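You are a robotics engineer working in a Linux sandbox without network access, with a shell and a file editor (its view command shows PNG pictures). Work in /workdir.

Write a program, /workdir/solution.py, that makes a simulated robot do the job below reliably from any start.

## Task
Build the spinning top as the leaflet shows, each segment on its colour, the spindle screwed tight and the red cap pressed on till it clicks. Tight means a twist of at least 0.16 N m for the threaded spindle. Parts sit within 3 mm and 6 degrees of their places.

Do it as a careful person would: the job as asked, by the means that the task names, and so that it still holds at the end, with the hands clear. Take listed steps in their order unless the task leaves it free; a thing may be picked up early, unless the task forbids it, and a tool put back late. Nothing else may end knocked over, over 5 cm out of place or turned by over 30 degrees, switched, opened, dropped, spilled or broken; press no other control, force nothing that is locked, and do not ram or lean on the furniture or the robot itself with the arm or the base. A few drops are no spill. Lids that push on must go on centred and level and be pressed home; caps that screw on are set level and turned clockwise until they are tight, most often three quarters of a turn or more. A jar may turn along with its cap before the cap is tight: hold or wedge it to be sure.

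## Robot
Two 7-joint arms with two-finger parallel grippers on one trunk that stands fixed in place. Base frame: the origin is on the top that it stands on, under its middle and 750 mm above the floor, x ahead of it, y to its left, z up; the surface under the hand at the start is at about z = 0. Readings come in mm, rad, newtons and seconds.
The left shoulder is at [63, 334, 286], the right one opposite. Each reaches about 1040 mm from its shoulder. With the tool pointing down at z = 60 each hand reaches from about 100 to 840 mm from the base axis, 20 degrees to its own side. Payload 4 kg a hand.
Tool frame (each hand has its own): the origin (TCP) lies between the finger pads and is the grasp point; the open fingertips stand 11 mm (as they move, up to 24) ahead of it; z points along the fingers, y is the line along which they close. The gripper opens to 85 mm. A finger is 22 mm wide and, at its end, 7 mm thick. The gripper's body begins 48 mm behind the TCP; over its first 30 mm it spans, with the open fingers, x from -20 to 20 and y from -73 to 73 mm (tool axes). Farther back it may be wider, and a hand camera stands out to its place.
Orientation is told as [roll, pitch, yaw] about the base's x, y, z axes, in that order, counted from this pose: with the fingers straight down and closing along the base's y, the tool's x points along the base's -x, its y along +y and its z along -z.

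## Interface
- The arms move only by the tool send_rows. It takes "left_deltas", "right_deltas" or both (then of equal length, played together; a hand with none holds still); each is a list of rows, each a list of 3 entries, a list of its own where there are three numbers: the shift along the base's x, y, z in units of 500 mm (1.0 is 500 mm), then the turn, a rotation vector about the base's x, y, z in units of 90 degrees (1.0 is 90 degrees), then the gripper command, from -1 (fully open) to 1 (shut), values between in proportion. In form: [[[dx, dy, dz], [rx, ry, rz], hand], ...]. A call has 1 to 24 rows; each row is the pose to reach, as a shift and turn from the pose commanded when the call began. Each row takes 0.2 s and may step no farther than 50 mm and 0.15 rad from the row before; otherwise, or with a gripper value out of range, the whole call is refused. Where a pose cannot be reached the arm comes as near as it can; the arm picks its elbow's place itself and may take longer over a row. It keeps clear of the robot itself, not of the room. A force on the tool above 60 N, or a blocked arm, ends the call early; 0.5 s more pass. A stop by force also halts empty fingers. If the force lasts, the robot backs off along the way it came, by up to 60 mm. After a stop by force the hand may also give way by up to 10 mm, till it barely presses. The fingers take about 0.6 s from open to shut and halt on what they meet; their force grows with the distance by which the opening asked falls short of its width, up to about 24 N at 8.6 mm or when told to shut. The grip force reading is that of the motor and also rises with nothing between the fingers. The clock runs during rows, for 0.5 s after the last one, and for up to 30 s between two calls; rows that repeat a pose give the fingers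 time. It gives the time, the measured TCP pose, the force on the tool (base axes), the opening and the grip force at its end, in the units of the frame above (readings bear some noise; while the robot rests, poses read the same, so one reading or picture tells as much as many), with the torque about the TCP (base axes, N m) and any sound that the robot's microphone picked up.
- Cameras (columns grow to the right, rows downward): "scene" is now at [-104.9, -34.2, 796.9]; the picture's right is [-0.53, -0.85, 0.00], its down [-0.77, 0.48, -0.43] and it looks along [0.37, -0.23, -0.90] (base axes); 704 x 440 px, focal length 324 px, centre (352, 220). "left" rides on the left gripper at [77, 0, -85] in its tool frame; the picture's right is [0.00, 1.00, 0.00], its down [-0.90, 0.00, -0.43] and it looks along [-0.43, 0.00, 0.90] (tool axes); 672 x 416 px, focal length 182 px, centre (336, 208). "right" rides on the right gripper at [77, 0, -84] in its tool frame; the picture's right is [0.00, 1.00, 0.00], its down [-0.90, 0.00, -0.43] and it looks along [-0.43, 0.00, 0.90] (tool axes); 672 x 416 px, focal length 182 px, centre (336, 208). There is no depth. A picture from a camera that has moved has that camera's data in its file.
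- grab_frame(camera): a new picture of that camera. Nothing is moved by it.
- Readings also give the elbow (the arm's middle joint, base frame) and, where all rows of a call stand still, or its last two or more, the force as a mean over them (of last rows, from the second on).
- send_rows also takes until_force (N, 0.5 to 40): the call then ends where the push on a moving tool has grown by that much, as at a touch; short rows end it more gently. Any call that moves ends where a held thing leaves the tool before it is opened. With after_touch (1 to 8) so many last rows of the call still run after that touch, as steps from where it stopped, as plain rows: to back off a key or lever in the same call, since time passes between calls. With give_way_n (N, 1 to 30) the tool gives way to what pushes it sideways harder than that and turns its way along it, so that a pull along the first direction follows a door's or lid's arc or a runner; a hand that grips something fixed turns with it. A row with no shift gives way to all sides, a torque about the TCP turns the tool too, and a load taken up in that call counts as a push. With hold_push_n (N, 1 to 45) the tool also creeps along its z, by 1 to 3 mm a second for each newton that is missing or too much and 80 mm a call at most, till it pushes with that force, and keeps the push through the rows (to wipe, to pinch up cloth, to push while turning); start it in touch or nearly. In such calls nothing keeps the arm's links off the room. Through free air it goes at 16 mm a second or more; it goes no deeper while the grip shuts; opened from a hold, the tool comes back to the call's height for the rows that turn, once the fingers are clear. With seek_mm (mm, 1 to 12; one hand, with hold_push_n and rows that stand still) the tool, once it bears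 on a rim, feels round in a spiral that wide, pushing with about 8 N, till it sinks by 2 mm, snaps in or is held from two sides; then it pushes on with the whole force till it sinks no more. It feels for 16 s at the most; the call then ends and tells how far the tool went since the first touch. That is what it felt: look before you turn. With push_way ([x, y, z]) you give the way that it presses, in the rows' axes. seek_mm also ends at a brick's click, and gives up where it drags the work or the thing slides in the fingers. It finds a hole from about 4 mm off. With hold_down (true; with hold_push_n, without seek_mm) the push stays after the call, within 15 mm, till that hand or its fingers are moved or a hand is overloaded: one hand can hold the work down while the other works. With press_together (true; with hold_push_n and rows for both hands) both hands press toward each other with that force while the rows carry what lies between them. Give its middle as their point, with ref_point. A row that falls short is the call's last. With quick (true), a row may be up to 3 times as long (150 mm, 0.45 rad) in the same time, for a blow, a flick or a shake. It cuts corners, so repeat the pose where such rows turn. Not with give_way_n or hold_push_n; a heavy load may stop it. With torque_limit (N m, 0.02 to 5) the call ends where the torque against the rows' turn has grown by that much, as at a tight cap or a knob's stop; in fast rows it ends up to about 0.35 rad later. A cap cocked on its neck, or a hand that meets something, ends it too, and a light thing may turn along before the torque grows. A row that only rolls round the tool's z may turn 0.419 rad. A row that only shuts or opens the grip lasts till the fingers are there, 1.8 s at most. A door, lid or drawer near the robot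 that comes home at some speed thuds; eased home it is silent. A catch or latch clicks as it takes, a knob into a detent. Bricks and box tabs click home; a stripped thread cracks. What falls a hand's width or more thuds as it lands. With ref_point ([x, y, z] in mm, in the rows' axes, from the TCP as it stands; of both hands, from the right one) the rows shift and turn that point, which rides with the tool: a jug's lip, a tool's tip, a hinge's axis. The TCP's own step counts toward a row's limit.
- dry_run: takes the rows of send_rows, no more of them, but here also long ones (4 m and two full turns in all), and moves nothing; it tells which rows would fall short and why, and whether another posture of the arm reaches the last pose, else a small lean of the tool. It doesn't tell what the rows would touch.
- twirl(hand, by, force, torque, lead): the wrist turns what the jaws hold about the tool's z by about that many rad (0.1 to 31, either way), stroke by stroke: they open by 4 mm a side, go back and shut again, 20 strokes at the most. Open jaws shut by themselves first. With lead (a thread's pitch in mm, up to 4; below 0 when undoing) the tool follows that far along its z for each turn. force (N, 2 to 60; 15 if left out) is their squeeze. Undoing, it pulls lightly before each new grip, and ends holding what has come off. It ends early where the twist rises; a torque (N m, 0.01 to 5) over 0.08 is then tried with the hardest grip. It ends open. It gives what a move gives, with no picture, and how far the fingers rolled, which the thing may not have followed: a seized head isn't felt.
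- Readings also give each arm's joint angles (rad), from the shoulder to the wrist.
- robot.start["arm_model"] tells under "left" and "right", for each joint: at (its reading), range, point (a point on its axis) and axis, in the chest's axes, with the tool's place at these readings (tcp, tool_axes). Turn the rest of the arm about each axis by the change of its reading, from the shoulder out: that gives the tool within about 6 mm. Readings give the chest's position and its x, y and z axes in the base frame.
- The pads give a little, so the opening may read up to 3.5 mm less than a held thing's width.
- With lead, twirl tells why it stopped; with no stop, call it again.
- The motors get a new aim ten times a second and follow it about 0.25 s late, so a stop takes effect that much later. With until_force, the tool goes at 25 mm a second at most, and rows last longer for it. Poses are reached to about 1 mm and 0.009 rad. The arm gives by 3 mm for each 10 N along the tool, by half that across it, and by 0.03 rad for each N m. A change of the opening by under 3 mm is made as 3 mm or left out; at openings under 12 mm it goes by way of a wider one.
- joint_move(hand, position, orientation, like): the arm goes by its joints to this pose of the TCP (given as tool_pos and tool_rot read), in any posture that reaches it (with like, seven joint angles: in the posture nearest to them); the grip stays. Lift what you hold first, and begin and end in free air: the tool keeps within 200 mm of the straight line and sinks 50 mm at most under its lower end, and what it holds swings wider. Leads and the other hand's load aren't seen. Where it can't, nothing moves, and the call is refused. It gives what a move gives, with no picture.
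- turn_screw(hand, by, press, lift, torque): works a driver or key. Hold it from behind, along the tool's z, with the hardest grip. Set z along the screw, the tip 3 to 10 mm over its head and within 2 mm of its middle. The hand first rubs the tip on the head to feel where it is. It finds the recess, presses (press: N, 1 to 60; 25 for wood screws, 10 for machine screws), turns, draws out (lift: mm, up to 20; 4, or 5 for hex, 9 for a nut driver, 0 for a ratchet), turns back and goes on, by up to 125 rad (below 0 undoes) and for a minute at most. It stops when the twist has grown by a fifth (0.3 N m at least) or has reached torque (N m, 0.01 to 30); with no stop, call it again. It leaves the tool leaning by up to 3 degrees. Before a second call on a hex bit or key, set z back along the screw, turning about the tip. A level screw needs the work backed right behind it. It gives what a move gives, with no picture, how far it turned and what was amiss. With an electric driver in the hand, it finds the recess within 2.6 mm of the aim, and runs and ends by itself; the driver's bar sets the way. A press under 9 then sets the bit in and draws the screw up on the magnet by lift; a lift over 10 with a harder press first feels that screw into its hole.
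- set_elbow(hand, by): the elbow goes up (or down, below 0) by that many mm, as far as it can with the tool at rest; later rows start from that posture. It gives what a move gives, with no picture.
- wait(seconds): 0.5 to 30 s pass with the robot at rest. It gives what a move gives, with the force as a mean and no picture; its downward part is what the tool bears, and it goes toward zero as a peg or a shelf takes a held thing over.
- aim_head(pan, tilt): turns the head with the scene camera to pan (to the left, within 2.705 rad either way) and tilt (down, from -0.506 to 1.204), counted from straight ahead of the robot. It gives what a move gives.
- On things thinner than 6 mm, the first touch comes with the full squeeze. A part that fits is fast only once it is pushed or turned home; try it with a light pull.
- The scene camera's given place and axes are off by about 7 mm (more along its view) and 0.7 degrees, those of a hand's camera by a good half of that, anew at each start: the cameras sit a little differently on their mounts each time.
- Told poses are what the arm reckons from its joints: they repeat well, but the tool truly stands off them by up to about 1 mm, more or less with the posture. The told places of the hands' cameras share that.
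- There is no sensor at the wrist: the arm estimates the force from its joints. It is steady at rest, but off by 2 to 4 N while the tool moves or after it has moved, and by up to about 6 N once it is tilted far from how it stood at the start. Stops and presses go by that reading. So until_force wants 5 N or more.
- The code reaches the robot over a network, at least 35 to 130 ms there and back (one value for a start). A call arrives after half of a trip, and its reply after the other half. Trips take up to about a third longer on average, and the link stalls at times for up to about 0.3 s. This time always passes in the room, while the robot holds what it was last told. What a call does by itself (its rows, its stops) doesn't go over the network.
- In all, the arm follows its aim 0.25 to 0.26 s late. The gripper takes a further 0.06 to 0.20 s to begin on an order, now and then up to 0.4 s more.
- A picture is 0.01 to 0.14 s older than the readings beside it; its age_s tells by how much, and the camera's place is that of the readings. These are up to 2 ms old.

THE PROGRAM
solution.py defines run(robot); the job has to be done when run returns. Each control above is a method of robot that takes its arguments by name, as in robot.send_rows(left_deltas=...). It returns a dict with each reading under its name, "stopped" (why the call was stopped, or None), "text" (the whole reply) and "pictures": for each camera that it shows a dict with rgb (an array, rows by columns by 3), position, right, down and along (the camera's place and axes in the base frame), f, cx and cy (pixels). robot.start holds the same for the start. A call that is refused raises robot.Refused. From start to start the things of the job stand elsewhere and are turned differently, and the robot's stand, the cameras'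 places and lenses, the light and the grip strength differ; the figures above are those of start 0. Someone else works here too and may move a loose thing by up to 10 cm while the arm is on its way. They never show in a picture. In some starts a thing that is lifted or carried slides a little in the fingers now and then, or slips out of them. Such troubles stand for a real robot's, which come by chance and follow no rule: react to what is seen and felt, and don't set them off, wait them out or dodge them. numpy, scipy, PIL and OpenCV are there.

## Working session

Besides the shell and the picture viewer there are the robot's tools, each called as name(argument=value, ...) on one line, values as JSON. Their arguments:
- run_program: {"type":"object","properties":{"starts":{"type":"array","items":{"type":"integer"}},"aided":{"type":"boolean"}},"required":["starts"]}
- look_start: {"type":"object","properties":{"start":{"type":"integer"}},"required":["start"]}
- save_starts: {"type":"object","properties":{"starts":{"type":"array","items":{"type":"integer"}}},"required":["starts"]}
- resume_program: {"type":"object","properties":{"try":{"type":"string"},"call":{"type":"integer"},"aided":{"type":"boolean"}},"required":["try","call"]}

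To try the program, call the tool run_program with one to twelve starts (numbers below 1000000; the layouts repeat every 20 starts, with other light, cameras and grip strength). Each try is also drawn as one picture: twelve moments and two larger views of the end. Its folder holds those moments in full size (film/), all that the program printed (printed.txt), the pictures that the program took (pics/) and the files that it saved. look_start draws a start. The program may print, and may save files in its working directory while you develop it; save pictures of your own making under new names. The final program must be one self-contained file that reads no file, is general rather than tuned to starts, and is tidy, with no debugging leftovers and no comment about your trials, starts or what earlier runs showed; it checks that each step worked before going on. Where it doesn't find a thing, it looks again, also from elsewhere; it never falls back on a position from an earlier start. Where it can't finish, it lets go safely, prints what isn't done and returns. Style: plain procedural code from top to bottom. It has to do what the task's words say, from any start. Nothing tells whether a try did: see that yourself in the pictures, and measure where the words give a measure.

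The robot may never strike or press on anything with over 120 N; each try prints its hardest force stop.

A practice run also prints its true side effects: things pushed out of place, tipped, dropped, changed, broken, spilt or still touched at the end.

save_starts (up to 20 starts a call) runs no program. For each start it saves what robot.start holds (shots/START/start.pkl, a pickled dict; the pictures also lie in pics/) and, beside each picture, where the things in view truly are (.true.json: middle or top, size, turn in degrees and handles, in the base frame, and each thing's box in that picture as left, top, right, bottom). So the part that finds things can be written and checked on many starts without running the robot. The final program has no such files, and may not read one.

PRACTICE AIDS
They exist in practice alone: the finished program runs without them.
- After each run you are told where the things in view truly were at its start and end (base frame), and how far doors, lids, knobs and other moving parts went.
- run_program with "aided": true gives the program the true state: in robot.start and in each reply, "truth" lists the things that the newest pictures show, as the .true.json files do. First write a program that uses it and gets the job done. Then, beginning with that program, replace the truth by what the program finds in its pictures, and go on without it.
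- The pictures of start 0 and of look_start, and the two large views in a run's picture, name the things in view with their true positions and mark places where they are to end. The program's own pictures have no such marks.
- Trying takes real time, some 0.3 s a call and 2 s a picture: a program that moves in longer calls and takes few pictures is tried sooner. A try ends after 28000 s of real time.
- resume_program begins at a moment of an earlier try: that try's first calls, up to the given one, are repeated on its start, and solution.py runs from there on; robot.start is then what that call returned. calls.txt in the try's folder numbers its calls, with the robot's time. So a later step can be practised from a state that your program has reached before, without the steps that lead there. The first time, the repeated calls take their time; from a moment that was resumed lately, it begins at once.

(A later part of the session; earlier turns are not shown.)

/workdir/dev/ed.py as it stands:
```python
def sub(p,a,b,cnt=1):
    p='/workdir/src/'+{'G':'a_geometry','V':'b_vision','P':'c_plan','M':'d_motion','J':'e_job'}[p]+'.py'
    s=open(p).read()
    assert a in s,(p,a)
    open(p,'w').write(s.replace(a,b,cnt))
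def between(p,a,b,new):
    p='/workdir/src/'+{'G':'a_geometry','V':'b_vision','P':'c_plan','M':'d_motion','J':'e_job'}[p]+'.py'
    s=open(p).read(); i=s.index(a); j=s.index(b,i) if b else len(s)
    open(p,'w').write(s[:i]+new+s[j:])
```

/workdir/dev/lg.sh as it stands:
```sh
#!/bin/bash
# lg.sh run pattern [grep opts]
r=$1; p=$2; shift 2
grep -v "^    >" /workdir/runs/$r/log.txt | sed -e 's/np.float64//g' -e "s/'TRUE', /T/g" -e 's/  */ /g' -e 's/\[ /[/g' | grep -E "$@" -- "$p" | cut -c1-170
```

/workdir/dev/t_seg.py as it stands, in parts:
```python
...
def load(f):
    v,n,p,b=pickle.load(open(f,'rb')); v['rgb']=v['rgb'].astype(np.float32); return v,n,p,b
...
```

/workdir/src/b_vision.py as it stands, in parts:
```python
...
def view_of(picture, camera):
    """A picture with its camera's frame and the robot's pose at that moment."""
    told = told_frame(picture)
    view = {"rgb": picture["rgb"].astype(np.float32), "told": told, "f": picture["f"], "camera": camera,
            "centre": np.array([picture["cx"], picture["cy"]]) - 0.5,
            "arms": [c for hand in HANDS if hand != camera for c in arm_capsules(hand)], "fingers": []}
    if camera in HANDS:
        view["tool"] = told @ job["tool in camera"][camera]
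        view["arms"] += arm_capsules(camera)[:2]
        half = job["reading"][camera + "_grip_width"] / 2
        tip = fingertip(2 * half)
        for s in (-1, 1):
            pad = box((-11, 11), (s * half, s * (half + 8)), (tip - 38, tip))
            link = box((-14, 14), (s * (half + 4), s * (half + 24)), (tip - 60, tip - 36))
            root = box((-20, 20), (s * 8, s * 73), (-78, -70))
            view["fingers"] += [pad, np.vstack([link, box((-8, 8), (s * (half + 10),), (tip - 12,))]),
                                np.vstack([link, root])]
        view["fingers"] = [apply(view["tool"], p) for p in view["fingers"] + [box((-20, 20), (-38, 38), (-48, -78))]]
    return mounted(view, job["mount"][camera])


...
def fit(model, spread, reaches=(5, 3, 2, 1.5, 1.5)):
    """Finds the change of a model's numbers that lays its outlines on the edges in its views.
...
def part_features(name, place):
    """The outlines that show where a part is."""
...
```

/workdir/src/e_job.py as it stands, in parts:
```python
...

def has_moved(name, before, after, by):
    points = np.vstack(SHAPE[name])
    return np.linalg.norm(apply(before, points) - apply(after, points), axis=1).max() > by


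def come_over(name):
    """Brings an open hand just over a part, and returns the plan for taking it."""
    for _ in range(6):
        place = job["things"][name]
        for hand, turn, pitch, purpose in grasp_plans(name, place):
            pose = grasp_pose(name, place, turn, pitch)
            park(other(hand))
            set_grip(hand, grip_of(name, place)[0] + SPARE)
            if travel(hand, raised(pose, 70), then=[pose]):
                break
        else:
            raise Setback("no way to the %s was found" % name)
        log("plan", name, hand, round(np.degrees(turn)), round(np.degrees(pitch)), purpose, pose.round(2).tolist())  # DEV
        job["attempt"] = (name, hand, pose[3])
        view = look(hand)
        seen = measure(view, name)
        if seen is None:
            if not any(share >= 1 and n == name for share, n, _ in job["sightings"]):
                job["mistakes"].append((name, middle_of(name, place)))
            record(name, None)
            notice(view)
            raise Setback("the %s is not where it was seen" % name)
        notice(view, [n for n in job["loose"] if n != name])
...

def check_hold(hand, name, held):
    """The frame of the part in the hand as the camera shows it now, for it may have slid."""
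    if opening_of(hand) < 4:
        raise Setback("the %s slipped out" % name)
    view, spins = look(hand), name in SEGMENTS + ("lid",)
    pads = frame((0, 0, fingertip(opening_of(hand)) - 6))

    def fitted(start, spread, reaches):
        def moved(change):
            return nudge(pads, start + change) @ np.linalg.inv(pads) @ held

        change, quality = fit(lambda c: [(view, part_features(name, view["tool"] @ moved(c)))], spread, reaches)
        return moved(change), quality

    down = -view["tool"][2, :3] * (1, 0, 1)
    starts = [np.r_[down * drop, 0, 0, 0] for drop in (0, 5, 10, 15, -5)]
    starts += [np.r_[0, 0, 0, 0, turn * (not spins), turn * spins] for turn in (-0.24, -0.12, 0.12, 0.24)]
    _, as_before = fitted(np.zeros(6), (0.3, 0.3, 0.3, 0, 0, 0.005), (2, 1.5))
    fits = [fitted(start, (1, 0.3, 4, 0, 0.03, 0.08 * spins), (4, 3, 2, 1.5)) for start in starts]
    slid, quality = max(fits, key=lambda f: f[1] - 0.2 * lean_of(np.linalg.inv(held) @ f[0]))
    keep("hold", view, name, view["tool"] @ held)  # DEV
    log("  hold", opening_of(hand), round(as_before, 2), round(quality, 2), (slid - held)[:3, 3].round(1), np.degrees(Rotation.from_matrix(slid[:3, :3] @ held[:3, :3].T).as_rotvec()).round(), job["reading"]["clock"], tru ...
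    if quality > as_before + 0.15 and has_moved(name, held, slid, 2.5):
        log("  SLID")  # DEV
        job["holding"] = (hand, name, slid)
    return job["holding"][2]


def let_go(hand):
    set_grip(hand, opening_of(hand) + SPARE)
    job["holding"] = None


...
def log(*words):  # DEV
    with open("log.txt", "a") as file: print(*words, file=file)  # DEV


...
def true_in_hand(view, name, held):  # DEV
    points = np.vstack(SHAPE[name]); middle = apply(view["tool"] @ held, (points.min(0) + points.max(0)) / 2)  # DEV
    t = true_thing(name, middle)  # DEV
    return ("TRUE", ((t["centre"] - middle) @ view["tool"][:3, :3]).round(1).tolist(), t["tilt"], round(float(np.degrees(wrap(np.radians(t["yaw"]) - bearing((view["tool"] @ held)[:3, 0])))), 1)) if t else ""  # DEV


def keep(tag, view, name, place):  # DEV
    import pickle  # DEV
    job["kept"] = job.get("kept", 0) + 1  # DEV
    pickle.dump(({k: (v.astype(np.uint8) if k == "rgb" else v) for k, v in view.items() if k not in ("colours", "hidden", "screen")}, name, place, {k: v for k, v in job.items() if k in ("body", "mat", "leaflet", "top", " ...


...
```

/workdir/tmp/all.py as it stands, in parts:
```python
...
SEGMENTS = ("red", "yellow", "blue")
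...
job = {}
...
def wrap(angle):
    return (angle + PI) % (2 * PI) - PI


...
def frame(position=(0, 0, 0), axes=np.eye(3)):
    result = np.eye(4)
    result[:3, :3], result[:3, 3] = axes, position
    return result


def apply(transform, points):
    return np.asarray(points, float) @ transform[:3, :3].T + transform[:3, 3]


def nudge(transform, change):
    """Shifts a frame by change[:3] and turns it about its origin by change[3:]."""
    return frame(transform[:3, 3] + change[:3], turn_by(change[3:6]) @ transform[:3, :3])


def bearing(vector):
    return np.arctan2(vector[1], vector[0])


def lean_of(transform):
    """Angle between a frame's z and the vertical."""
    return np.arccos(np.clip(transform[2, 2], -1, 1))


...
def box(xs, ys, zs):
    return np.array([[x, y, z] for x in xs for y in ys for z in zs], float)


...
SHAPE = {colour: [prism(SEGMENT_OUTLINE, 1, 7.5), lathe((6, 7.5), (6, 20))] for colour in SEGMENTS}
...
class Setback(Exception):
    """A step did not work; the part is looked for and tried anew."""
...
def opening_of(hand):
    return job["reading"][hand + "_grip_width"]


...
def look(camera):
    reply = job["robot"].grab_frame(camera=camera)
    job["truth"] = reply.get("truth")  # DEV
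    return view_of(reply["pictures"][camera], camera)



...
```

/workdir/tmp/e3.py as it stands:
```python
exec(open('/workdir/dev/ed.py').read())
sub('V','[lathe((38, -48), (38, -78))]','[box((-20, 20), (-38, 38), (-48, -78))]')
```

View /workdir/tmp/b.png

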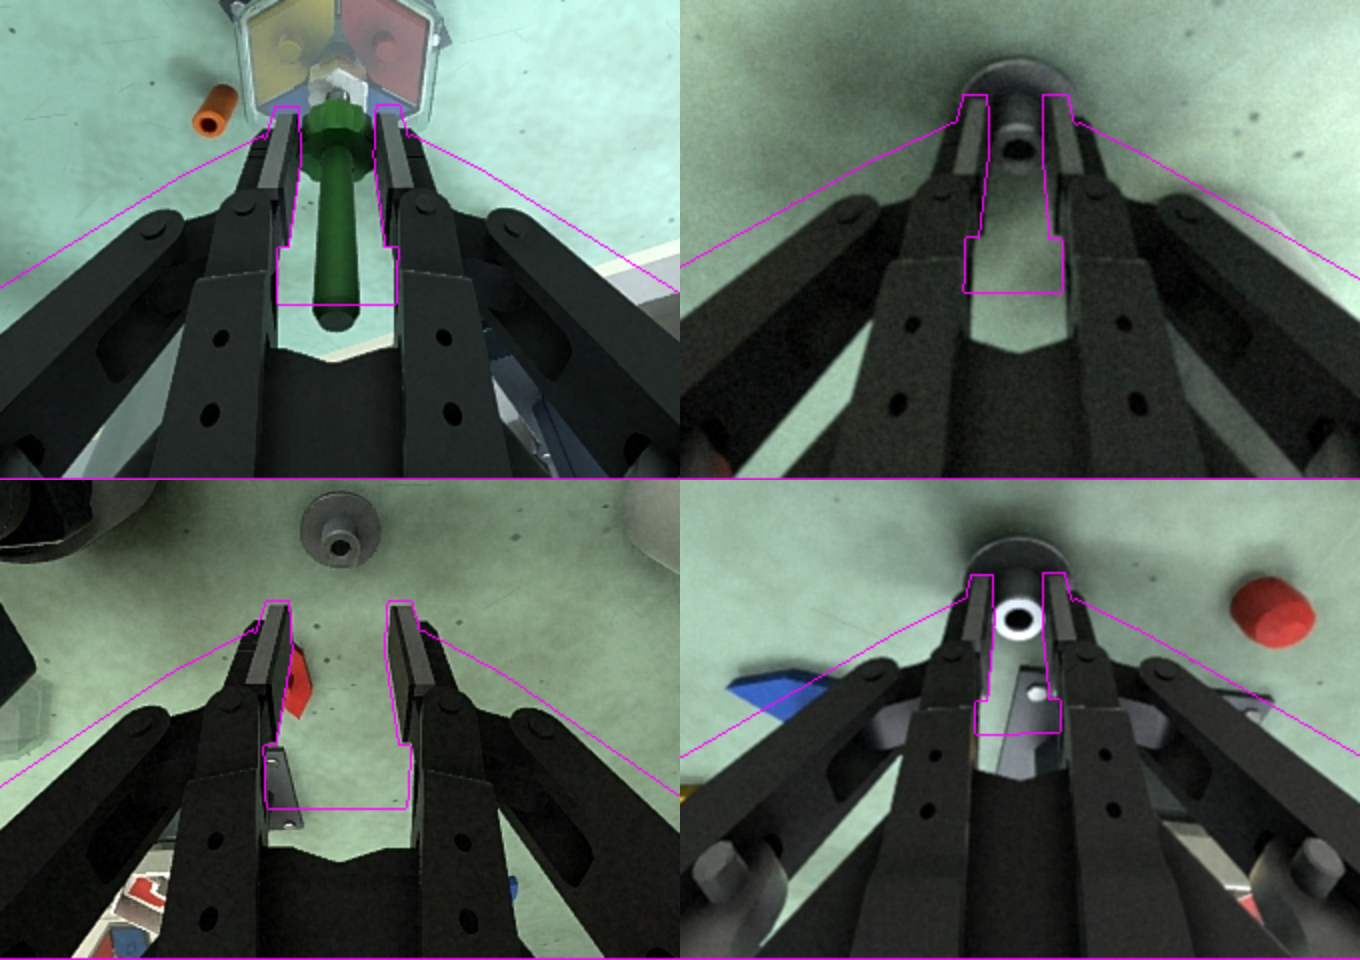

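View /workdir/tmp/a.png

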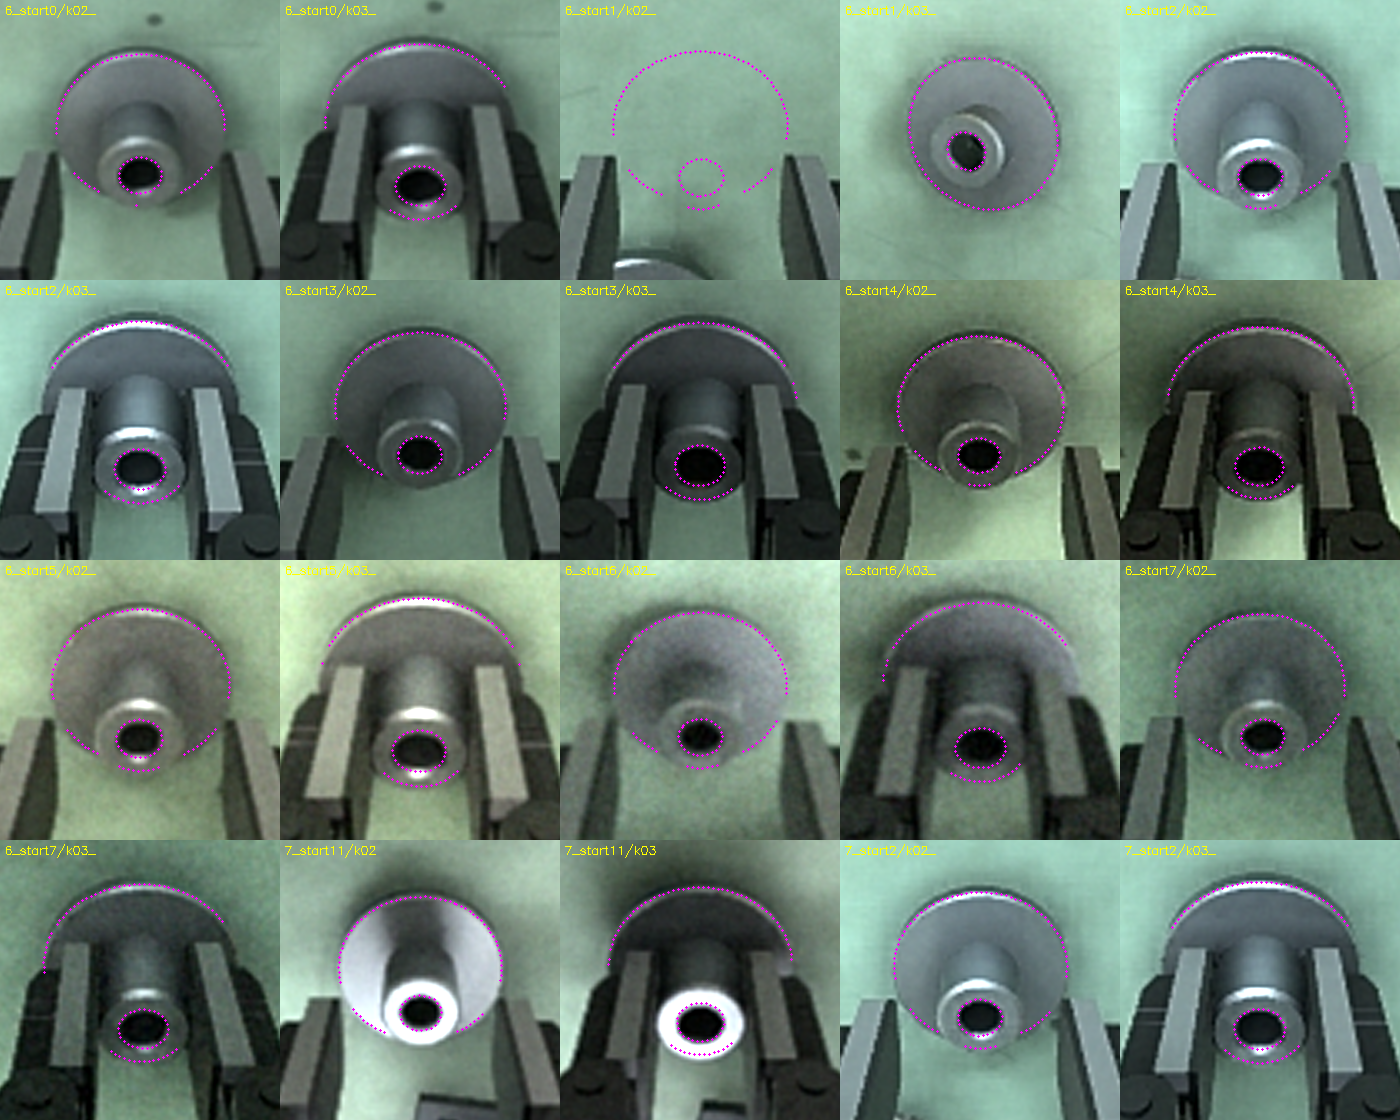

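```bash
cd /workdir; cat > tmp/e4.py <<'E'
exec(open('/workdir/dev/ed.py').read())
sub('V','[box((-20, 20), (-38, 38), (-48, -78))]','[box((-15, 15), (-38, 38), (-48, -78))]')
between('J','def check_hold(','def let_go(','''def check_hold(hand, name, held):
    """The frame of the part in the hand as the camera shows it now, for it may have slid."""
    if opening_of(hand) < 4:
        raise Setback("the %s slipped out" % name)
    view = look(hand)
    keep("hold", view, name, view["tool"] @ held)  # DEV
    slid = find_slide(view, name, held)
    log("  hold", opening_of(hand), job["slide log"], job["reading"]["clock"], true_in_hand(view, name, held), "SLID" * (slid is not held))  # DEV
    job["holding"] = (hand, name, slid)
    return slid


''')
open('/workdir/src/b_vision.py','a').write('''

def has_moved(name, before, after, by):
    points = np.vstack(SHAPE[name])
    return np.linalg.norm(apply(before, points) - apply(after, points), axis=1).max() > by


def find_slide(view, name, held):
    """A held part's frame in the tool: the one given, unless the view shows that it has slid or turned."""
    pads, spins, swings = frame((0, 0, 18.0)), name in SEGMENTS + ("lid",), name in ("spindle", "sleeve")

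    def fitted(start, spread, reaches):
        def moved(change):
            return nudge(pads, start + change) @ np.linalg.inv(pads) @ held

        change, quality = fit(lambda c: [(view, part_features(name, view["tool"] @ moved(c)))], spread, reaches)
        return moved(change), quality

    down = -view["tool"][2, :3] * (1, 0, 1)
    starts = [np.r_[down * drop, 0, 0, 0] for drop in (0, 5, 10, 15, -5)]
    starts += [np.r_[0, 0, 0, 0, turn * swings, turn * spins] for turn in (-0.24, -0.12, 0.12, 0.24) if spins or swings]
    _, as_before = fitted(np.zeros(6), (0.5, 0.3, 0.5, 0, 0.005, 0.005), (2, 1.5))
    fits = [fitted(start, (1, 0.3, 4, 0, 0.04 * swings, 0.08 * spins), (4, 3, 2, 1.5)) for start in starts]
    slid, quality = max(fits, key=lambda f: f[1] - 0.8 * lean_of(np.linalg.inv(held) @ f[0]))
    job["slide log"] = "%.2f %.2f %s %s" % (as_before, quality, (slid - held)[:3, 3].round(1), np.degrees(Rotation.from_matrix(slid[:3, :3] @ held[:3, :3].T).as_rotvec()).round())  # DEV
    return slid if quality > as_before + 0.2 and has_moved(name, held, slid, 2.5) else held
''')
between('J','def has_moved(','def come_over(','')
E
python3 tmp/e4.py; cat > dev/t_hold.py <<'E'
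exec(open('/workdir/dev/lib.py').read())
import re
def refresh(v):
    v['rgb']=v['rgb'].astype(np.float32)
    if v['fingers']: v['fingers']=v['fingers'][:-1]+[apply(v['tool'],box((-15, 15), (-38, 38), (-48, -78)))]
def truth_of(v,n,p,b):
    pts=np.vstack(SHAPE[n]); mid=apply(p,(pts.min(0)+pts.max(0))/2)
    ts=[t for t in b.get('truth') or () if ('segment' if n in SEGMENTS else n) in t['name']]
    if not ts: return None
    t=min(ts,key=lambda t:np.linalg.norm(t['centre']-mid))
    return ((t['centre']-mid)@v['tool'][:3,:3]).round(1), t['tilt']-round(np.degrees(lean_of(p))), round(float(np.degrees(wrap(np.radians(t['yaw'])-bearing(p[:3,0])))),1)
if __name__=='__main__':
  N=0; qs={}
  for r in sys.argv[1].split(','):
    for f in sorted(glob.glob(f'runs/{r}/k*_hold.pkl')):
        v,n,p,b=pickle.load(open(f,'rb')); refresh(v)
        held=np.linalg.inv(v['tool'])@p
        s=find_slide(v,n,held); t=truth_of(v,n,p,b); N+=1
        real=t is not None and (abs(t[0]).max()>2.6 or abs(t[1])>3 or (n in SEGMENTS and abs(t[2])>3))
        if not real: qs.setdefault(n,[]).append(float(job['slide log'][:4]))
        if real or s is not held: print(f[5:-9].ljust(25),'SLID' if s is not held else 'miss',job['slide log'],t)
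  print(N,{n:np.percentile(q,(0,10,50)).round(2).tolist() for n,q in qs.items()})
E
python3 dev/t_hold.py '016_start*,017_start*' | grep -v _cap | sed 's/array//; s/  */ /g'; for s in 8 9 11; do dev/lg.sh 017_start$s 'twirl|start |press|tips|after'; done
```

```text
016_start0/k09_red miss 0.72 0.82 [ 0.2 -0.1 2.4] [ 0. 0. -1.] (([ 4. , -1.2, -0.1]), 1, 0.1)
016_start0/k18_yellow SLID 0.34 0.67 [0.2 0.1 2.2] [-0. -0. 3.] (([-1.6, -1.9, 0.2]), 0, 0.1)
016_start2/k08_ballast SLID 0.06 0.68 [-0.8 0. 11.7] [ 0. -0. -0.] (([-0.6, 1.5, 11.6]), 0, -148.7)
016_start2/k09_ballast SLID 0.12 0.61 [-0.1 0.1 9.9] [-0. -0. 0.] (([-1.1, 1.7, 11.6]), 0, -148.8)
016_start2/k10_ballast SLID 0.14 0.56 [-0.1 0.1 9.9] [-0. 0. -0.] (([-1. , 1.6, 11.6]), 0, -148.7)
016_start2/k11_ballast SLID 0.05 0.59 [-0.5 0.1 10.7] [ 0. 0. -0.] (([-1.1, 1.7, 11.8]), 0, -149.2)
016_start2/k12_ballast SLID 0.09 0.59 [-0.7 0.1 10.9] [-0. 0. 0.] (([-1.4, 1.6, 11.4]), -1, -149.2)
016_start2/k13_ballast SLID 0.13 0.94 [-0.2 0.3 11. ] [ 0. -0. 0.] (([-1.4, 1. , 10.7]), 0, -149.6)
016_start2/k48_spindle SLID 0.40 0.81 [-4.4 -0. 4.3] [-0. -0. -0.] (([-1.4, 0.1, 0.7]), 2, 169.6)
016_start3/k18_yellow SLID 0.31 0.61 [0.2 0. 1.8] [0. 0. 3.] (([-0.6, -1.9, 0.4]), 0, 0.0)
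016_start5/k28_blue SLID 0.19 0.54 [1.6 0.2 1.9] [-0. 0. 0.] (([ 1.1, 0.3, -0.3]), 1, 7.3)
016_start5/k29_blue miss 0.12 0.51 [1.3 0.2 1.9] [-0. 0. 0.] (([ 0.8, 0.3, -0.3]), 1, 7.3)
016_start5/k30_blue SLID 0.12 0.50 [ 0.7 0. -0.8] [-0. 0. -3.] (([ 0.9, 0.4, -0.5]), 2, 7.3)
016_start5/k31_blue SLID 0.22 0.51 [ 1.1 0. -1.6] [ 0. -0. -4.] (([ 0.6, 0.4, -0.8]), 2, 7.3)
016_start5/k32_blue SLID 0.08 1.00 [-0.4 0.2 -0.1] [-0. 0. -6.] (([ 0.5, 0.9, -0.6]), 1, 7.1)
016_start5/k47_spindle SLID 0.69 0.93 [ 4.5 -0. -5. ] [-0. 2. -0.] (([ 0.5, -0.2, -2.3]), -1, -179.0)
016_start5/k52_spindle SLID 0.49 0.79 [ 0.5 0.2 -1.5] [-0. -3. 0.] (([ 1.2, -2.1, -0.6]), 2, -169.3)
016_start5/k53_spindle SLID 0.49 0.75 [ 0.5 0.2 -1.5] [-0. -3. 0.] (([ 0.8, -2. , -0.6]), 3, -169.3)
016_start6/k31_spindle miss 0.84 0.92 [ 1.1 -0.2 -0. ] [-0. -2. -0.] (([ 0.9, -1.1, 0.7]), -4, -118.4)
016_start6/k35_spindle SLID 0.23 0.89 [ 2. -0. 3.4] [-0. 6. -0.] (([ 1.2, -0.6, -0.7]), 4, 169.2)
016_start6/k39_spindle SLID 0.68 0.94 [ 0.2 -0.2 4.3] [0. 3. 0.] (([1.7, 0.3, 2.6]), 0, 168.1)
016_start6/k40_spindle miss 0.62 0.80 [ 0.9 -0.1 3.4] [0. 1. 0.] (([1.7, 0.4, 3.6]), 0, 168.2)
016_start6/k41_spindle miss 0.67 0.80 [ 1. -0.1 3.1] [0. 1. 0.] (([1.7, 0.4, 3.5]), 0, 168.2)
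016_start6/k42_spindle miss 0.68 0.80 [ 0.8 -0. 2.9] [0. 1. 0.] (([1.4, 0.4, 3.2]), 0, 167.3)
016_start6/k58_sleeve miss 1.00 1.00 [-0.2 -0.1 -0.1] [ 0. 1. -0.] (([ 0.4, -1.1, -0.6]), 178, -171.2)
016_start6/k62_sleeve miss 1.00 1.00 [-0.9 -0. 0.7] [-0. -1. -0.] (([2.1, 0.5, 0.2]), 180, -170.7)
017_start11/k37_spindle miss 0.76 0.85 [ 0.2 -0. 0.2] [ 0. 2. -0.] (([-5.9, -0. , -2.5]), -13, -168.8)
017_start11/k42_spindle miss 0.79 0.81 [-0.5 0.3 0.7] [ 0. -0. -0.] (([-1.1, 1.4, -1.5]), -7, 41.0)
017_start11/k47_spindle miss 0.86 0.87 [-0.7 -0. 1.1] [ 0. 0. -0.] (([-1.9, 0.8, -1.3]), -7, 125.4)
017_start11/k52_spindle miss 0.78 0.86 [-0.7 0.1 1.3] [ 0. -1. -0.] (([-3.2, -0.4, -1.2]), -6, -173.5)
017_start2/k08_ballast SLID 0.20 0.62 [-0.9 0.1 5.5] [-0. -0. -0.] (([-1.3, 1.5, 5.3]), 0, -148.9)
017_start2/k18_red SLID 0.21 0.83 [-0.5 -0.1 0.8] [0. 0. 7.] (([ 1.2, 0.3, -0.3]), 2, -7.9)
017_start2/k31_yellow SLID 0.26 0.80 [ 2.7 0. -2.6] [ 0. 0. -7.] (([ 0.6, 1.2, -0.5]), 0, 7.4)
017_start2/k34_yellow miss 0.74 0.84 [ 1.1 -0.3 -1.2] [ 0. 0. -0.] (([-2.6, 1.1, 1.8]), 4, 1.3)
017_start2/k35_yellow miss 0.75 0.85 [ 1.1 -0.3 -1.2] [ 0. 0. -0.] (([-2.6, 1.1, 2.6]), 4, 1.3)
017_start2/k36_yellow miss 0.78 0.87 [ 0.5 0. -1.1] [ 0. 0. -1.] (([-3.4, 1.2, 2.2]), 4, 1.3)
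017_start2/k52_lid miss 0.49 0.58 [-0.1 0.4 -0.3] [0. 0. 7.] (([ 0.2, 3. , -0. ]), 0, -60.0)
017_start2/k62_spindle miss 0.73 0.81 [0. 0. 0.1] [0. 2. 0.] (([-5.3, 0.4, -1.9]), -13, 179.1)
017_start2/k66_spindle SLID 0.59 0.82 [ 0.3 0.4 -1.6] [-0. -2. 0.] (([-0.3, 0.4, -0.8]), -1, -66.9)
017_start2/k67_spindle miss 0.78 0.86 [ 1.9 0.4 -3.9] [-0. 2. -0.] (([-2.6, 0.3, -1.8]), -7, -67.2)
017_start2/k71_spindle SLID 0.56 0.78 [ 0.3 0.4 -0.9] [ 0. -2. -0.] (([-0.2, 0.7, -0.5]), -1, 28.8)
017_start2/k72_spindle miss 0.77 0.83 [ 1.6 0.3 -3.5] [-0. 2. -0.] (([-2.6, -0.1, -1.2]), -7, 28.8)
017_start2/k77_spindle miss 0.80 0.85 [ 0.9 0. -0.6] [-0. 4. -0.] (([-2.4, 0.4, -1. ]), -7, 52.5)
017_start2/k82_spindle miss 0.78 0.86 [ 1.7 -0.1 -3.9] [-0. 3. 0.] (([-2.8, -0.3, -0.9]), -7, 34.4)
017_start8/k05_ballast SLID 0.30 0.58 [-0.4 -0. 4.8] [0. 0. 0.] (([ 0.2, -1.4, 1.8]), -6, -121.0)
017_start8/k13_ballast miss 0.35 0.45 [-0.4 0. 5.2] [ 0. -0. 0.] (([-0.5, 0.4, 2. ]), -6, 136.2)
017_start8/k18_ballast SLID 0.36 0.59 [0.1 0.2 4. ] [ 0. 0. -0.] (([-1. , 0.5, 1.8]), -6, -19.4)
017_start8/k32_red SLID 0.28 0.64 [-0.4 0. 0.1] [ 0. -0. 6.] (([-0.2, 0.4, 0.1]), 0, -6.1)
017_start8/k37_yellow SLID 0.27 0.71 [-0.1 -0.1 -0.4] [-0. -0. 6.] (([1. , 0.3, 0.7]), 0, -6.1)
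017_start8/k57_spindle miss 0.83 0.90 [ 1.8 0. -3.9] [0. 4. 0.] (([-2. , 1.1, -2.5]), -7, 172.6)
195 {'ballast': [0.37, 0.44, 0.53], 'red': [0.68, 0.69, 0.79], 'yellow': [0.31, 0.43, 0.73], 'blue': [0.36, 0.8, 0.9], 'lid': [0.46, 0.54, 0.75], 'spindle': [0.4, 0.59, 0.86], 'sleeve': [0.62, 0.72, 0.95], 'cap': [0.66, 0.73, 0.88]}
 after [-0.24 -0.42 0. ] 0.78 (T[243.0, 160.0, 68.0], -44.0, 0)
 after [-0.52 1.42 0. ] 0.78 (T[243.0, 130.0, 74.0], -90.0, 0)
 after [0.33 -0.32 0. ] 0.74 (T[269.0, 175.0, 74.0], 29.0, 0)
 after [-1.02 0.82 0. ] 0.71 (T[218.0, 176.0, 74.0], 150.0, 0)
 after [0.1 -0.75 0. ] 0.89 (T[243.0, 160.0, 86.0], 91.0, 0)
 start [242. 160.4 140.5 -1.56 0. ] [1.161, 0.663, -0.091, 1.475, 0.07, 1.005, 0.309]
 twirl None 16.2 [242.8 161.3 138.6 1.05 -0. ] [1.55, 0.709, 0.579, 1.496, -0.422, 1.061, -2.965] [(73.0, 142.0), (-91.0, 62.0)]
 twirl None 32.5 [241.7 160.5 133.1 1.05 -0.01] [1.532, 0.703, 0.55, 1.517, -0.417, 1.03, -2.965] [(-137.0, 139.0), (-92.0, 62.0)]
 twirl the twist at the wrist rose to the torque asked for 42.0 [242.2 160.6 132.3 -4.08 -0. ] [1.36, 0.675, 0.25, 1.494, -0.19, 0.997, -1.997] [(50.0, 138.0), (-93.0, 63
 twirl the twist at the wrist rose to the torque asked for 42.0 [242.4 161.9 133.1 -1.79 -0. ] [1.007, 0.707, -0.347, 1.466, 0.258, 1.016, -0.066] [(49.0, 137.0), (-92.0,
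 after [-0.29 0.13 0. ] 0.79 (T[243.0, 160.0, 137.0], 49.0, 0)
 after [-0.12 1. 0. ] 0.56 (T[243.0, 161.0, 139.0], 27.0, 0)
 press [0.3 -0.1 -1.4 0. -0. ] [0.7 0.3 3.3] snap
 after [-0.17 -0.42 0. ] 0.84 (T[243.0, 160.0, 172.0], 115.0, 0)
 after [-0.75 -0.46 0. ] 0.86 (T[292.0, 10.0, 68.0], -60.0, 0)
 after [0.21 -1.39 0. ] 0.8 (T[292.0, -20.0, 74.0], -90.0, 0)
 after [0.23 0.16 0. ] 0.86 (T[318.0, 26.0, 74.0], 30.0, 0)
 after [-0.98 0.61 0. ] 0.78 (T[267.0, 25.0, 74.0], 150.0, 0)
 after [0.16 -0.31 0. ] 0.71 (T[293.0, 10.0, 86.0], 30.0, 0)
 start [293.8 10.2 139. -1.84 0. ] [1.145, 0.454, 0.246, 1.885, -0.148, 0.819, 0.482]
 twirl None 16.8 [294.3 10.7 137.7 0.26 -0.01] [1.758, 0.759, 1.264, 1.901, -0.805, 1.117, -3.054] [(171.0, 142.0), (-93.0, 63.0)]
 twirl None 33.5 [294.1 10.5 134.7 0.26 -0.01] [1.744, 0.738, 1.23, 1.915, -0.799, 1.084, -3.06] [(-67.0, 139.0), (-95.0, 63.0)]
 twirl the twist at the wrist rose to the torque asked for 37.9 [293.2 10.8 133.5 -3.75 -0. ] [1.351, 0.496, 0.539, 1.897, -0.337, 0.838, -1.248] [(27.0, 137.0), (-92.0, 
 twirl the twist at the wrist rose to the torque asked for 38.2 [293.8 10.9 133.2 -2.2 0.01] [1.045, 0.459, 0.105, 1.89, -0.063, 0.789, 0.04] [(27.0, 137.0), (-92.0, 63.0
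 after [0.11 -0.15 0. ] 0.9 (T[293.0, 10.0, 137.0], 27.0, 0)
 after [0.28 -0.24 0. ] 0.6 (T[294.0, 10.0, 139.0], -73.0, 0)
 press [0.1 0. -1.1 0. 0. ] [0. 2.3 1.5] snap
 after [-0.15 0.37 0. ] 0.78 (T[293.0, 10.0, 172.0], 29.0, 0)
 after [-0.82 -0.73 0. ] 0.91 (T[292.0, -90.0, 68.0], -146.0, 0)
 after [0.22 1.25 0. ] 0.84 (T[292.0, -120.0, 74.0], -90.0, 0)
 after [-0.05 0.33 0. ] 0.85 (T[320.0, -75.0, 74.0], 30.0, 0)
 after [-1.11 0.65 0. ] 0.78 (T[268.0, -75.0, 74.0], 151.0, 0)
 after [0.34 -0.15 0. ] 0.8 (T[294.0, -90.0, 86.0], -90.0, 0)
 start [292.5 -89.9 138.9 -2.1 0. ] [0.761, 0.312, -0.045, 2.119, 0.023, 0.71, 0.22]
 twirl None 16.9 [293.4 -90.1 138. -0.17 -0.01] [1.773, 0.824, 1.587, 2.154, -0.913, 1.19, -3.054] [(47.0, 142.0), (-95.0, 63.0)]
 twirl None 33.9 [292.8 -89.9 133.4 -0.17 0. ] [1.756, 0.806, 1.548, 2.159, -0.913, 1.166, -3.053] [(159.0, 139.0), (-95.0, 63.0)]
 twirl None 46.8 [293.1 -90. 135.1 0.52 0.01] [1.604, 0.503, 1.115, 2.14, -0.602, 0.873, -2.74] [(-92.0, 138.0), (-95.0, 63.0)]
 twirl the twist at the wrist rose to the torque asked for 51.7 [293.1 -90.2 133.8 -4.38 -0. ] [1.642, 0.536, 1.187, 2.15, -0.656, 0.892, -1.299] [(-94.0, 138.0), (-94.0,
 twirl None 65.5 [293.1 -89.7 136.6 -0.17 -0.01] [1.773, 0.824, 1.578, 2.155, -0.911, 1.183, -3.058] [(-97.0, 138.0), (-94.0, 63.0)]
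 twirl None 79.3 [292.4 -90. 136.8 -0.17 -0.01] [1.772, 0.817, 1.574, 2.155, -0.909, 1.18, -3.06] [(-100.0, 138.0), (-94.0, 63.0)]
 twirl the twist at the wrist rose to the torque asked for 89.0 [292.9 -90. 136.1 0.72 0. ] [1.669, 0.553, 1.232, 2.149, -0.677, 0.916, -2.452] [(-101.0, 138.0), (-94.0, 
 after [0.59 0.5 0. ] 0.98 (T[293.0, -90.0, 138.0], -101.0, 0)
 after [0.82 -0.39 0. ] 0.62 (T[294.0, -90.0, 139.0], 120.0, 0)
 press [0.1 0.4 -3.1 -0. 0. ] [1.2 -2.1 13.5] snap
 after [-0.39 -0.01 0. ] 0.73 (T[293.0, -90.0, 172.0], -25.0, 0)
```

```bash
cd /workdir; dev/lg.sh 017_start2 'plan|hold|over|down|SETB|lost|rests|aside|gripped' | head -48 | cut -c1-130; echo; dev/lg.sh 017_start8 'plan|hold|over|down|SETB|lost|rests|aside' | sed -n '/plan red/,$p' | cut -c1-130 | head -50
```

```text
plan ballast left 15 0 fit [387.42, 185.52, 34.4, 0.31, 0.0]
 gripped 19.3 40.6 [1. -1. 0.7]
SETBACK the left arm was stopped: stopped in row 1 (left hand): the held thing left the tool; the commanded pose is now the measur
 lost [386.5 185. 64.1 0.31 -0. ] (T[388.0, 185.0, 13.0], -151.0, 0)
 rests (T[388.0, 185.0, 13.0], -151.0, 0)
plan ballast right 0 0 fit [387.91, 185.06, 34.4, -0.05, 0.0]
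 gripped 18.7 40.8 [0.6 0.8 -0.5]
 hold 18.7 0.17 0.61 [-1. 0.1 5.4] [0. -0. 0.] 148.2 (T[-1.3, 1.5, 5.3], 0, -148.9)
 over [-0.03 -0.85 68.62] 150.9
 down [293.1 9.66 55.02] [-0.3 -2.6 1.4] hand): the force on the tool changed by as mu 18.7 156.5
plan red left 180 0 fit [417.46, 282.36, 34.0, 3.94, 0.0]
 gripped 12.1 40.8 [0.2 0.2 1.3]
 hold 12.1 0.81 0.82 [-0.6 -0. 0.9] [0. 0. 0.] 190.0 (T[0.5, 0.2, 0.1], 0, -0.2)
 over [0.28 0.32 19.49] 193.8
 down [294.75 -16.43 73.41] [1.3 1. 2.2] nd): the force on the tool changed by as much 12.1 195.7
 hold 12.1 0.83 0.85 [1.1 0.1 -0.5] [0. 1. -0.] 195.7 (T[0.1, -0.0, 0.0], 2, -0.1)
 down [295.02 -16.73 73.01] [1.3 0.9 1.7] nd): the force on the tool changed by as much 12.1 197.1
 hold 12.1 0.71 0.75 [-0.3 0.1 1.2] [-0. 0. -0.] 197.1 (T[0.6, 0.2, 0.6], 3, -0.2)
 down [294.56 -16.46 72.91] [2.3 0.8 1.2] nd): the force on the tool changed by as much 12.1 198.5
 hold 12.1 0.74 0.75 [0.6 -0.1 0.2] [-0. 0. -0.] 198.5 (T[0.1, 0.8, 0.2], 3, -0.2)
 down [294.89 -16.83 73.01] [2.1 1.4 1.7] nd): the force on the tool changed by as much 12.1 199.8
 hold 12.1 0.69 0.75 [-0.1 0. 0.7] [-0. 0. -1.] 199.8 (T[0.5, 0.3, 0.5], 3, -0.2)
SETBACK the red does not go down into its seat 201.2
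 aside [469.63 315.71 32.97 5.5 0.01]
 hold 12.1 0.21 0.82 [-0.4 -0.1 0.7] [-0. 1. 7.] 214.2 (T[1.2, 0.3, -0.3], 2, -7.9)
 down [1.07 -0.41 0.38] [0.9 0.3 1.1] True
plan red left 180 0 fit [468.83, 317.27, 34.0, -0.94, 0.0]
 gripped 12.1 41.3 [0.5 0.5 0.8]
 hold 12.1 0.77 0.78 [-0.5 -0. 0.8] [-0. -0. -0.] 256.8 (T[0.5, 0.6, 0.2], 0, -0.3)
 over [0.21 0.36 20.29] 262.0
 down [293.42 -14.48 63.92] [-0.5 3.1 6.7] None 12.1 264.2
plan yellow right -17 0 fit [185.54, 346.23, 34.0, -2.58, 0.0]
 gripped 12.1 40.6 [1.8 -0.3 -0.2]
SETBACK no way to the top was found for the yellow 294.5
 aside [259.1 279.82 33.11 4.97 0.01]
 hold 12.1 0.74 0.77 [-0.4 0. 7.1] [-0. 1. -0.] 301.0 (T[-0.5, 0.8, -0.3], 0, -0.3)
 down [0.9 0.58 0.79] [0.2 -1.4 1. ] True
plan yellow right 180 0 fit [257.74, 277.26, 34.0, 2.31, 0.0]
 gripped 12.1 40.8 [2.1 -0.2 1.3]
 hold 12.1 0.27 0.87 [2.6 0. -2.8] [0. -1. -7.] 343.8 (T[0.6, 1.2, -0.5], 0, 7.4)
 over [0. -0.52 20.05] 348.6
 down [314.87 23.67 71.25] [0. -1.7 0.9] and): the force on the tool changed by as muc 12.1 350.5
 hold 12.1 0.64 0.78 [1.9 -0.3 -2.4] [0. -0. 0.] 350.5 (T[-2.0, 1.4, 1.9], 1, 0.3)
 down [315.27 23.77 70.75] [0.1 -1.7 0.4] and): the force on the tool changed by as muc 12.1 351.9
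 hold 12.1 0.74 0.87 [1.2 -0.2 -1.3] [-0. -0. 0.] 351.9 (T[-2.5, 1.5, 2.4], 3, 0.3)
 down [315.4 23.68 70.46] [0.3 -0.9 0.7] and): the force on the tool changed by as muc 12.1 353.3
 hold 12.1 0.74 0.85 [1.1 -0.3 -1.2] [0. 0. -0.] 353.3 (T[-2.6, 1.1, 1.8], 4, 1.3)
 down [315.47 23.57 70.25] [-0.1 -0.8 1.2] and): the force on the tool changed by as muc 12.1 354.7

plan red left 45 -30 move [108.85, 478.95, 36.22, -1.95, -0.52]
 aside [271.75 633.11 35.86 3.4 -0.52]
 hold 11.9 1.0 1.0 [-0.1 0. 0.2] [-0. -0. -0.] 339.0 (T[1.8, -0.7, -1.1], 0, 0.6)
 down [0.15 0.39 0.34] [-1.3 1.3 1.4] True
plan red left 180 0 fit [260.0, 630.43, 34.0, -0.53, 0.0]
 hold 11.9 0.31 0.64 [-0.5 0. 0.1] [-0. -0. 6.] 376.6 (T[-0.2, 0.4, 0.1], 1, -6.1)
 over [-0.29 -0.18 19.6 ] 380.3
 down [242.64 135.36 63.6 ] [2.4 2.1 2.5] nd): the force on the tool changed by as much 11.9 382.8
plan yellow left 180 0 fit [316.44, 363.97, 34.0, 0.91, 0.0]
 hold 11.9 0.27 0.7 [0.1 -0.1 -0.5] [-0. 0. 5.] 413.3 (T[1.0, 0.3, 0.7], 0, -6.1)
 over [0.34 0.53 19.65] 417.1
 down [264.64 172.77 64.15] [0.5 -0.4 2.3] nd): the force on the tool changed by as much 11.9 419.4
plan blue right 0 0 fit [263.06, -24.85, 34.0, -2.38, 0.0]
 hold 11.9 0.8 0.9 [-0.7 0.1 1.3] [0. 0. 0.] 450.8 (T[1.6, 0.2, 1.0], 1, -0.2)
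 over [-0.46 0.33 20.4 ] 455.3
 down [219.35 174.1 63.85] [-1. -1.3 4.5] None 11.9 457.5
plan lid left 0 0 fit [65.53, -170.17, 47.11, -0.39, 0.0]
 hold 25.1 0.62 0.72 [0.2 -0.2 0.1] [-0. 1. -5.] 500.1 (T[-0.1, -0.9, 0.3], 0, -59.2)
 over [-0.53 -0.45 56.29] 501.8
 down [242.58 159.35 68.29] [0. -1.2 2. ] and): the force on the tool changed by as muc 25.1 506.6
plan spindle right 180 -30 stand [314.17, -189.53, 28.71, 2.16, -0.52]
 aside [444.11 -123.03 39.88 5.24 1.22]
 hold 10.0 0.6 0.97 [-0. -0.2 -1.4] [-0. 0. -0.] 553.5 (T[-0.5, -1.5, -1.7], 1, 173.0)
 down [-0.01 -0.07 0.52] [-0.4 2.4 0.2] True
plan spindle right 0 0 fit [434.73, -105.34, 27.52, -4.19, 0.0]
 hold 26.7 0.64 0.87 [-1.6 -0.1 2. ] [0. -7. -0.] 590.4 (T[-0.1, -0.3, 0.2], 0, 171.9)
SETBACK the spindle hangs askew in the fingers 590.4
 aside [292.76 0.06 30.98 3.67 -0.01]
 hold 26.7 0.98 0.98 [-0.6 -0. 0.6] [0. -0. -0.] 598.6 (T[-2.0, 1.1, -2.5], 0, 172.6)
 down [0.14 0.54 -2.08] [-0.9 -0.1 0. ] False
plan spindle right 0 0 fit [293.97, -0.86, 27.52, 0.1, 0.0]
 hold 26.7 0.7 0.86 [-0.5 0.1 1.5] [-0. -0. 0.] 644.2 (T[-0.3, -0.3, 0.0], 0, 14.8)
 over [-0.18 -0.15 19.66] 645.2
 down [243.25 160.29 112.7 ] [-0.4 0.9 -1.2] and): the force on the tool changed by as muc 26.7 646.8
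plan sleeve right 105 0 fit [211.27, 49.58, 38.25, 1.83, 0.0]
 hold 21.9 0.72 0.85 [-0.5 -0.1 0.3] [0. -1. 0.] 891.5 (T[-1.4, 0.3, -0.6], 0, -122.7)
 over [0.25 -0.14 57.72] 893.2
 down [243.32 160.93 119.96] [0.2 -0.2 6.8] None 21.9 897.9
plan cap left 0 0 fit [289.09, -252.77, 27.02, 0.0, 0.0]
SETBACK the left arm was stopped: stopped in row 6 (left hand): the held thing left the tool; the commanded pose is now the measur
 lost [330.1 -150.7 94.3 0.27 -0. ] (T[216.0, -209.0, 11.0], 21.0, 0)
 rests (T[216.0, -209.0, 11.0], 21.0, 0)
plan cap left 45 0 fit [217.85, -210.46, 27.02, 0.74, 0.0]
 hold 25.9 0.6 0.71 [0.3 0. -0.5] [0. -0. -0.] 981.7 (T[0.3, -0.7, -0.2], 0, 23.7)
 over [0.15 0.42 16.29] 982.5
 down [242.27 160.56 162.99] [0.7 0.1 4.3] nd): the force on the tool changed by as much 25.9 984.6
```

```bash
cd /workdir; cat > dev/t_bias.py <<'E'
exec(open('/workdir/dev/t_hold.py').read().split("if __name__")[0])
res={}
for r in sys.argv[1].split(','):
    prev=''
    for f in sorted(glob.glob(f'runs/{r}/k*.pkl')):
        was,prev=prev,f
        if not(f.endswith('_hold.pkl') and was.endswith('_grip.pkl')): continue
        v,n,p,b=pickle.load(open(f,'rb')); refresh(v)
        body=b['body'][v['camera']]
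        if np.linalg.norm((p-body)[:2,3])>40 or not b.get('truth'): continue
        tb=[t for t in b['truth'] if 'body' in t['name']]
        t=truth_of(v,n,p,b)
        if not tb or t is None or abs(t[0][2])>2 or abs(t[1])>3 or (n in SEGMENTS and abs(t[2])>3): continue
        e=t[0]-((np.array(tb[0]['centre'])-body[:3,3])*(1,1,0))@v['tool'][:3,:3]
        held=np.linalg.inv(v['tool'])@p
        ch,q=fit(lambda c:[(v,part_features(n,v['tool']@nudge(held,c)))],(1,1,0,0,0,0.02*(n in SEGMENTS)),(3,2,1.5,1.5))
        face=0
        if n in SEGMENTS: face=int(np.sign(held[0,0]))
        res.setdefault((n,face),[]).append(np.r_[e[:2],ch[:2],held[1,3],q])
for k,a in sorted(res.items()):
    a=np.array(a); print(k,len(a),'true-est xy, hover refit xy, held y, q: mean',a.mean(0),'sd',a.std(0))
E
python3 dev/t_bias.py '016_start*,017_start*'
```

```text
('ballast', 0) 14 true-est xy, hover refit xy, held y, q: mean [ 0.07 -0.03 -0.5   0.02  0.38  0.55] sd [0.56 0.34 0.32 0.3  0.65 0.08]
('blue', -1) 9 true-est xy, hover refit xy, held y, q: mean [ 0.97 -0.12 -0.02 -0.05  0.35  0.9 ] sd [0.45 0.53 0.07 0.09 0.65 0.05]
('blue', 1) 4 true-est xy, hover refit xy, held y, q: mean [ 0.84 -0.14 -0.1  -0.21 -0.    0.91] sd [0.48 0.33 0.13 0.24 0.41 0.03]
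('cap', 0) 10 true-est xy, hover refit xy, held y, q: mean [-310.16 -203.17   -0.05   -0.     -0.04    0.82] sd [209.18 267.11   0.07   0.05   0.57   0.12]
('lid', 0) 12 true-est xy, hover refit xy, held y, q: mean [-0.01 -0.13 -0.2  -0.13  0.24  0.79] sd [0.45 0.78 0.23 0.54 0.86 0.12]
('red', -1) 3 true-est xy, hover refit xy, held y, q: mean [ 0.53 -0.19 -0.    0.03  0.36  0.9 ] sd [0.29 0.4  0.03 0.1  0.38 0.02]
('red', 1) 9 true-est xy, hover refit xy, held y, q: mean [ 0.67 -0.    0.06 -0.03  0.03  0.77] sd [0.4  0.36 0.05 0.05 0.32 0.07]
('sleeve', 0) 8 true-est xy, hover refit xy, held y, q: mean [-273.2  -157.35    0.14   -0.04    0.16    0.88] sd [220.25 290.42   0.23   0.16   0.82   0.15]
('spindle', 0) 21 true-est xy, hover refit xy, held y, q: mean [ 0.78 -0.11  0.    0.06  0.17  0.86] sd [0.54 0.5  0.2  0.19 0.53 0.06]
('yellow', -1) 4 true-est xy, hover refit xy, held y, q: mean [ 0.26 -0.98  0.51 -0.56  0.76  0.71] sd [0.77 1.38 0.51 0.41 1.16 0.13]
('yellow', 1) 7 true-est xy, hover refit xy, held y, q: mean [-0.06 -0.25  0.33 -0.18  0.49  0.75] sd [0.74 0.95 0.55 1.05 1.05 0.1 ]
```

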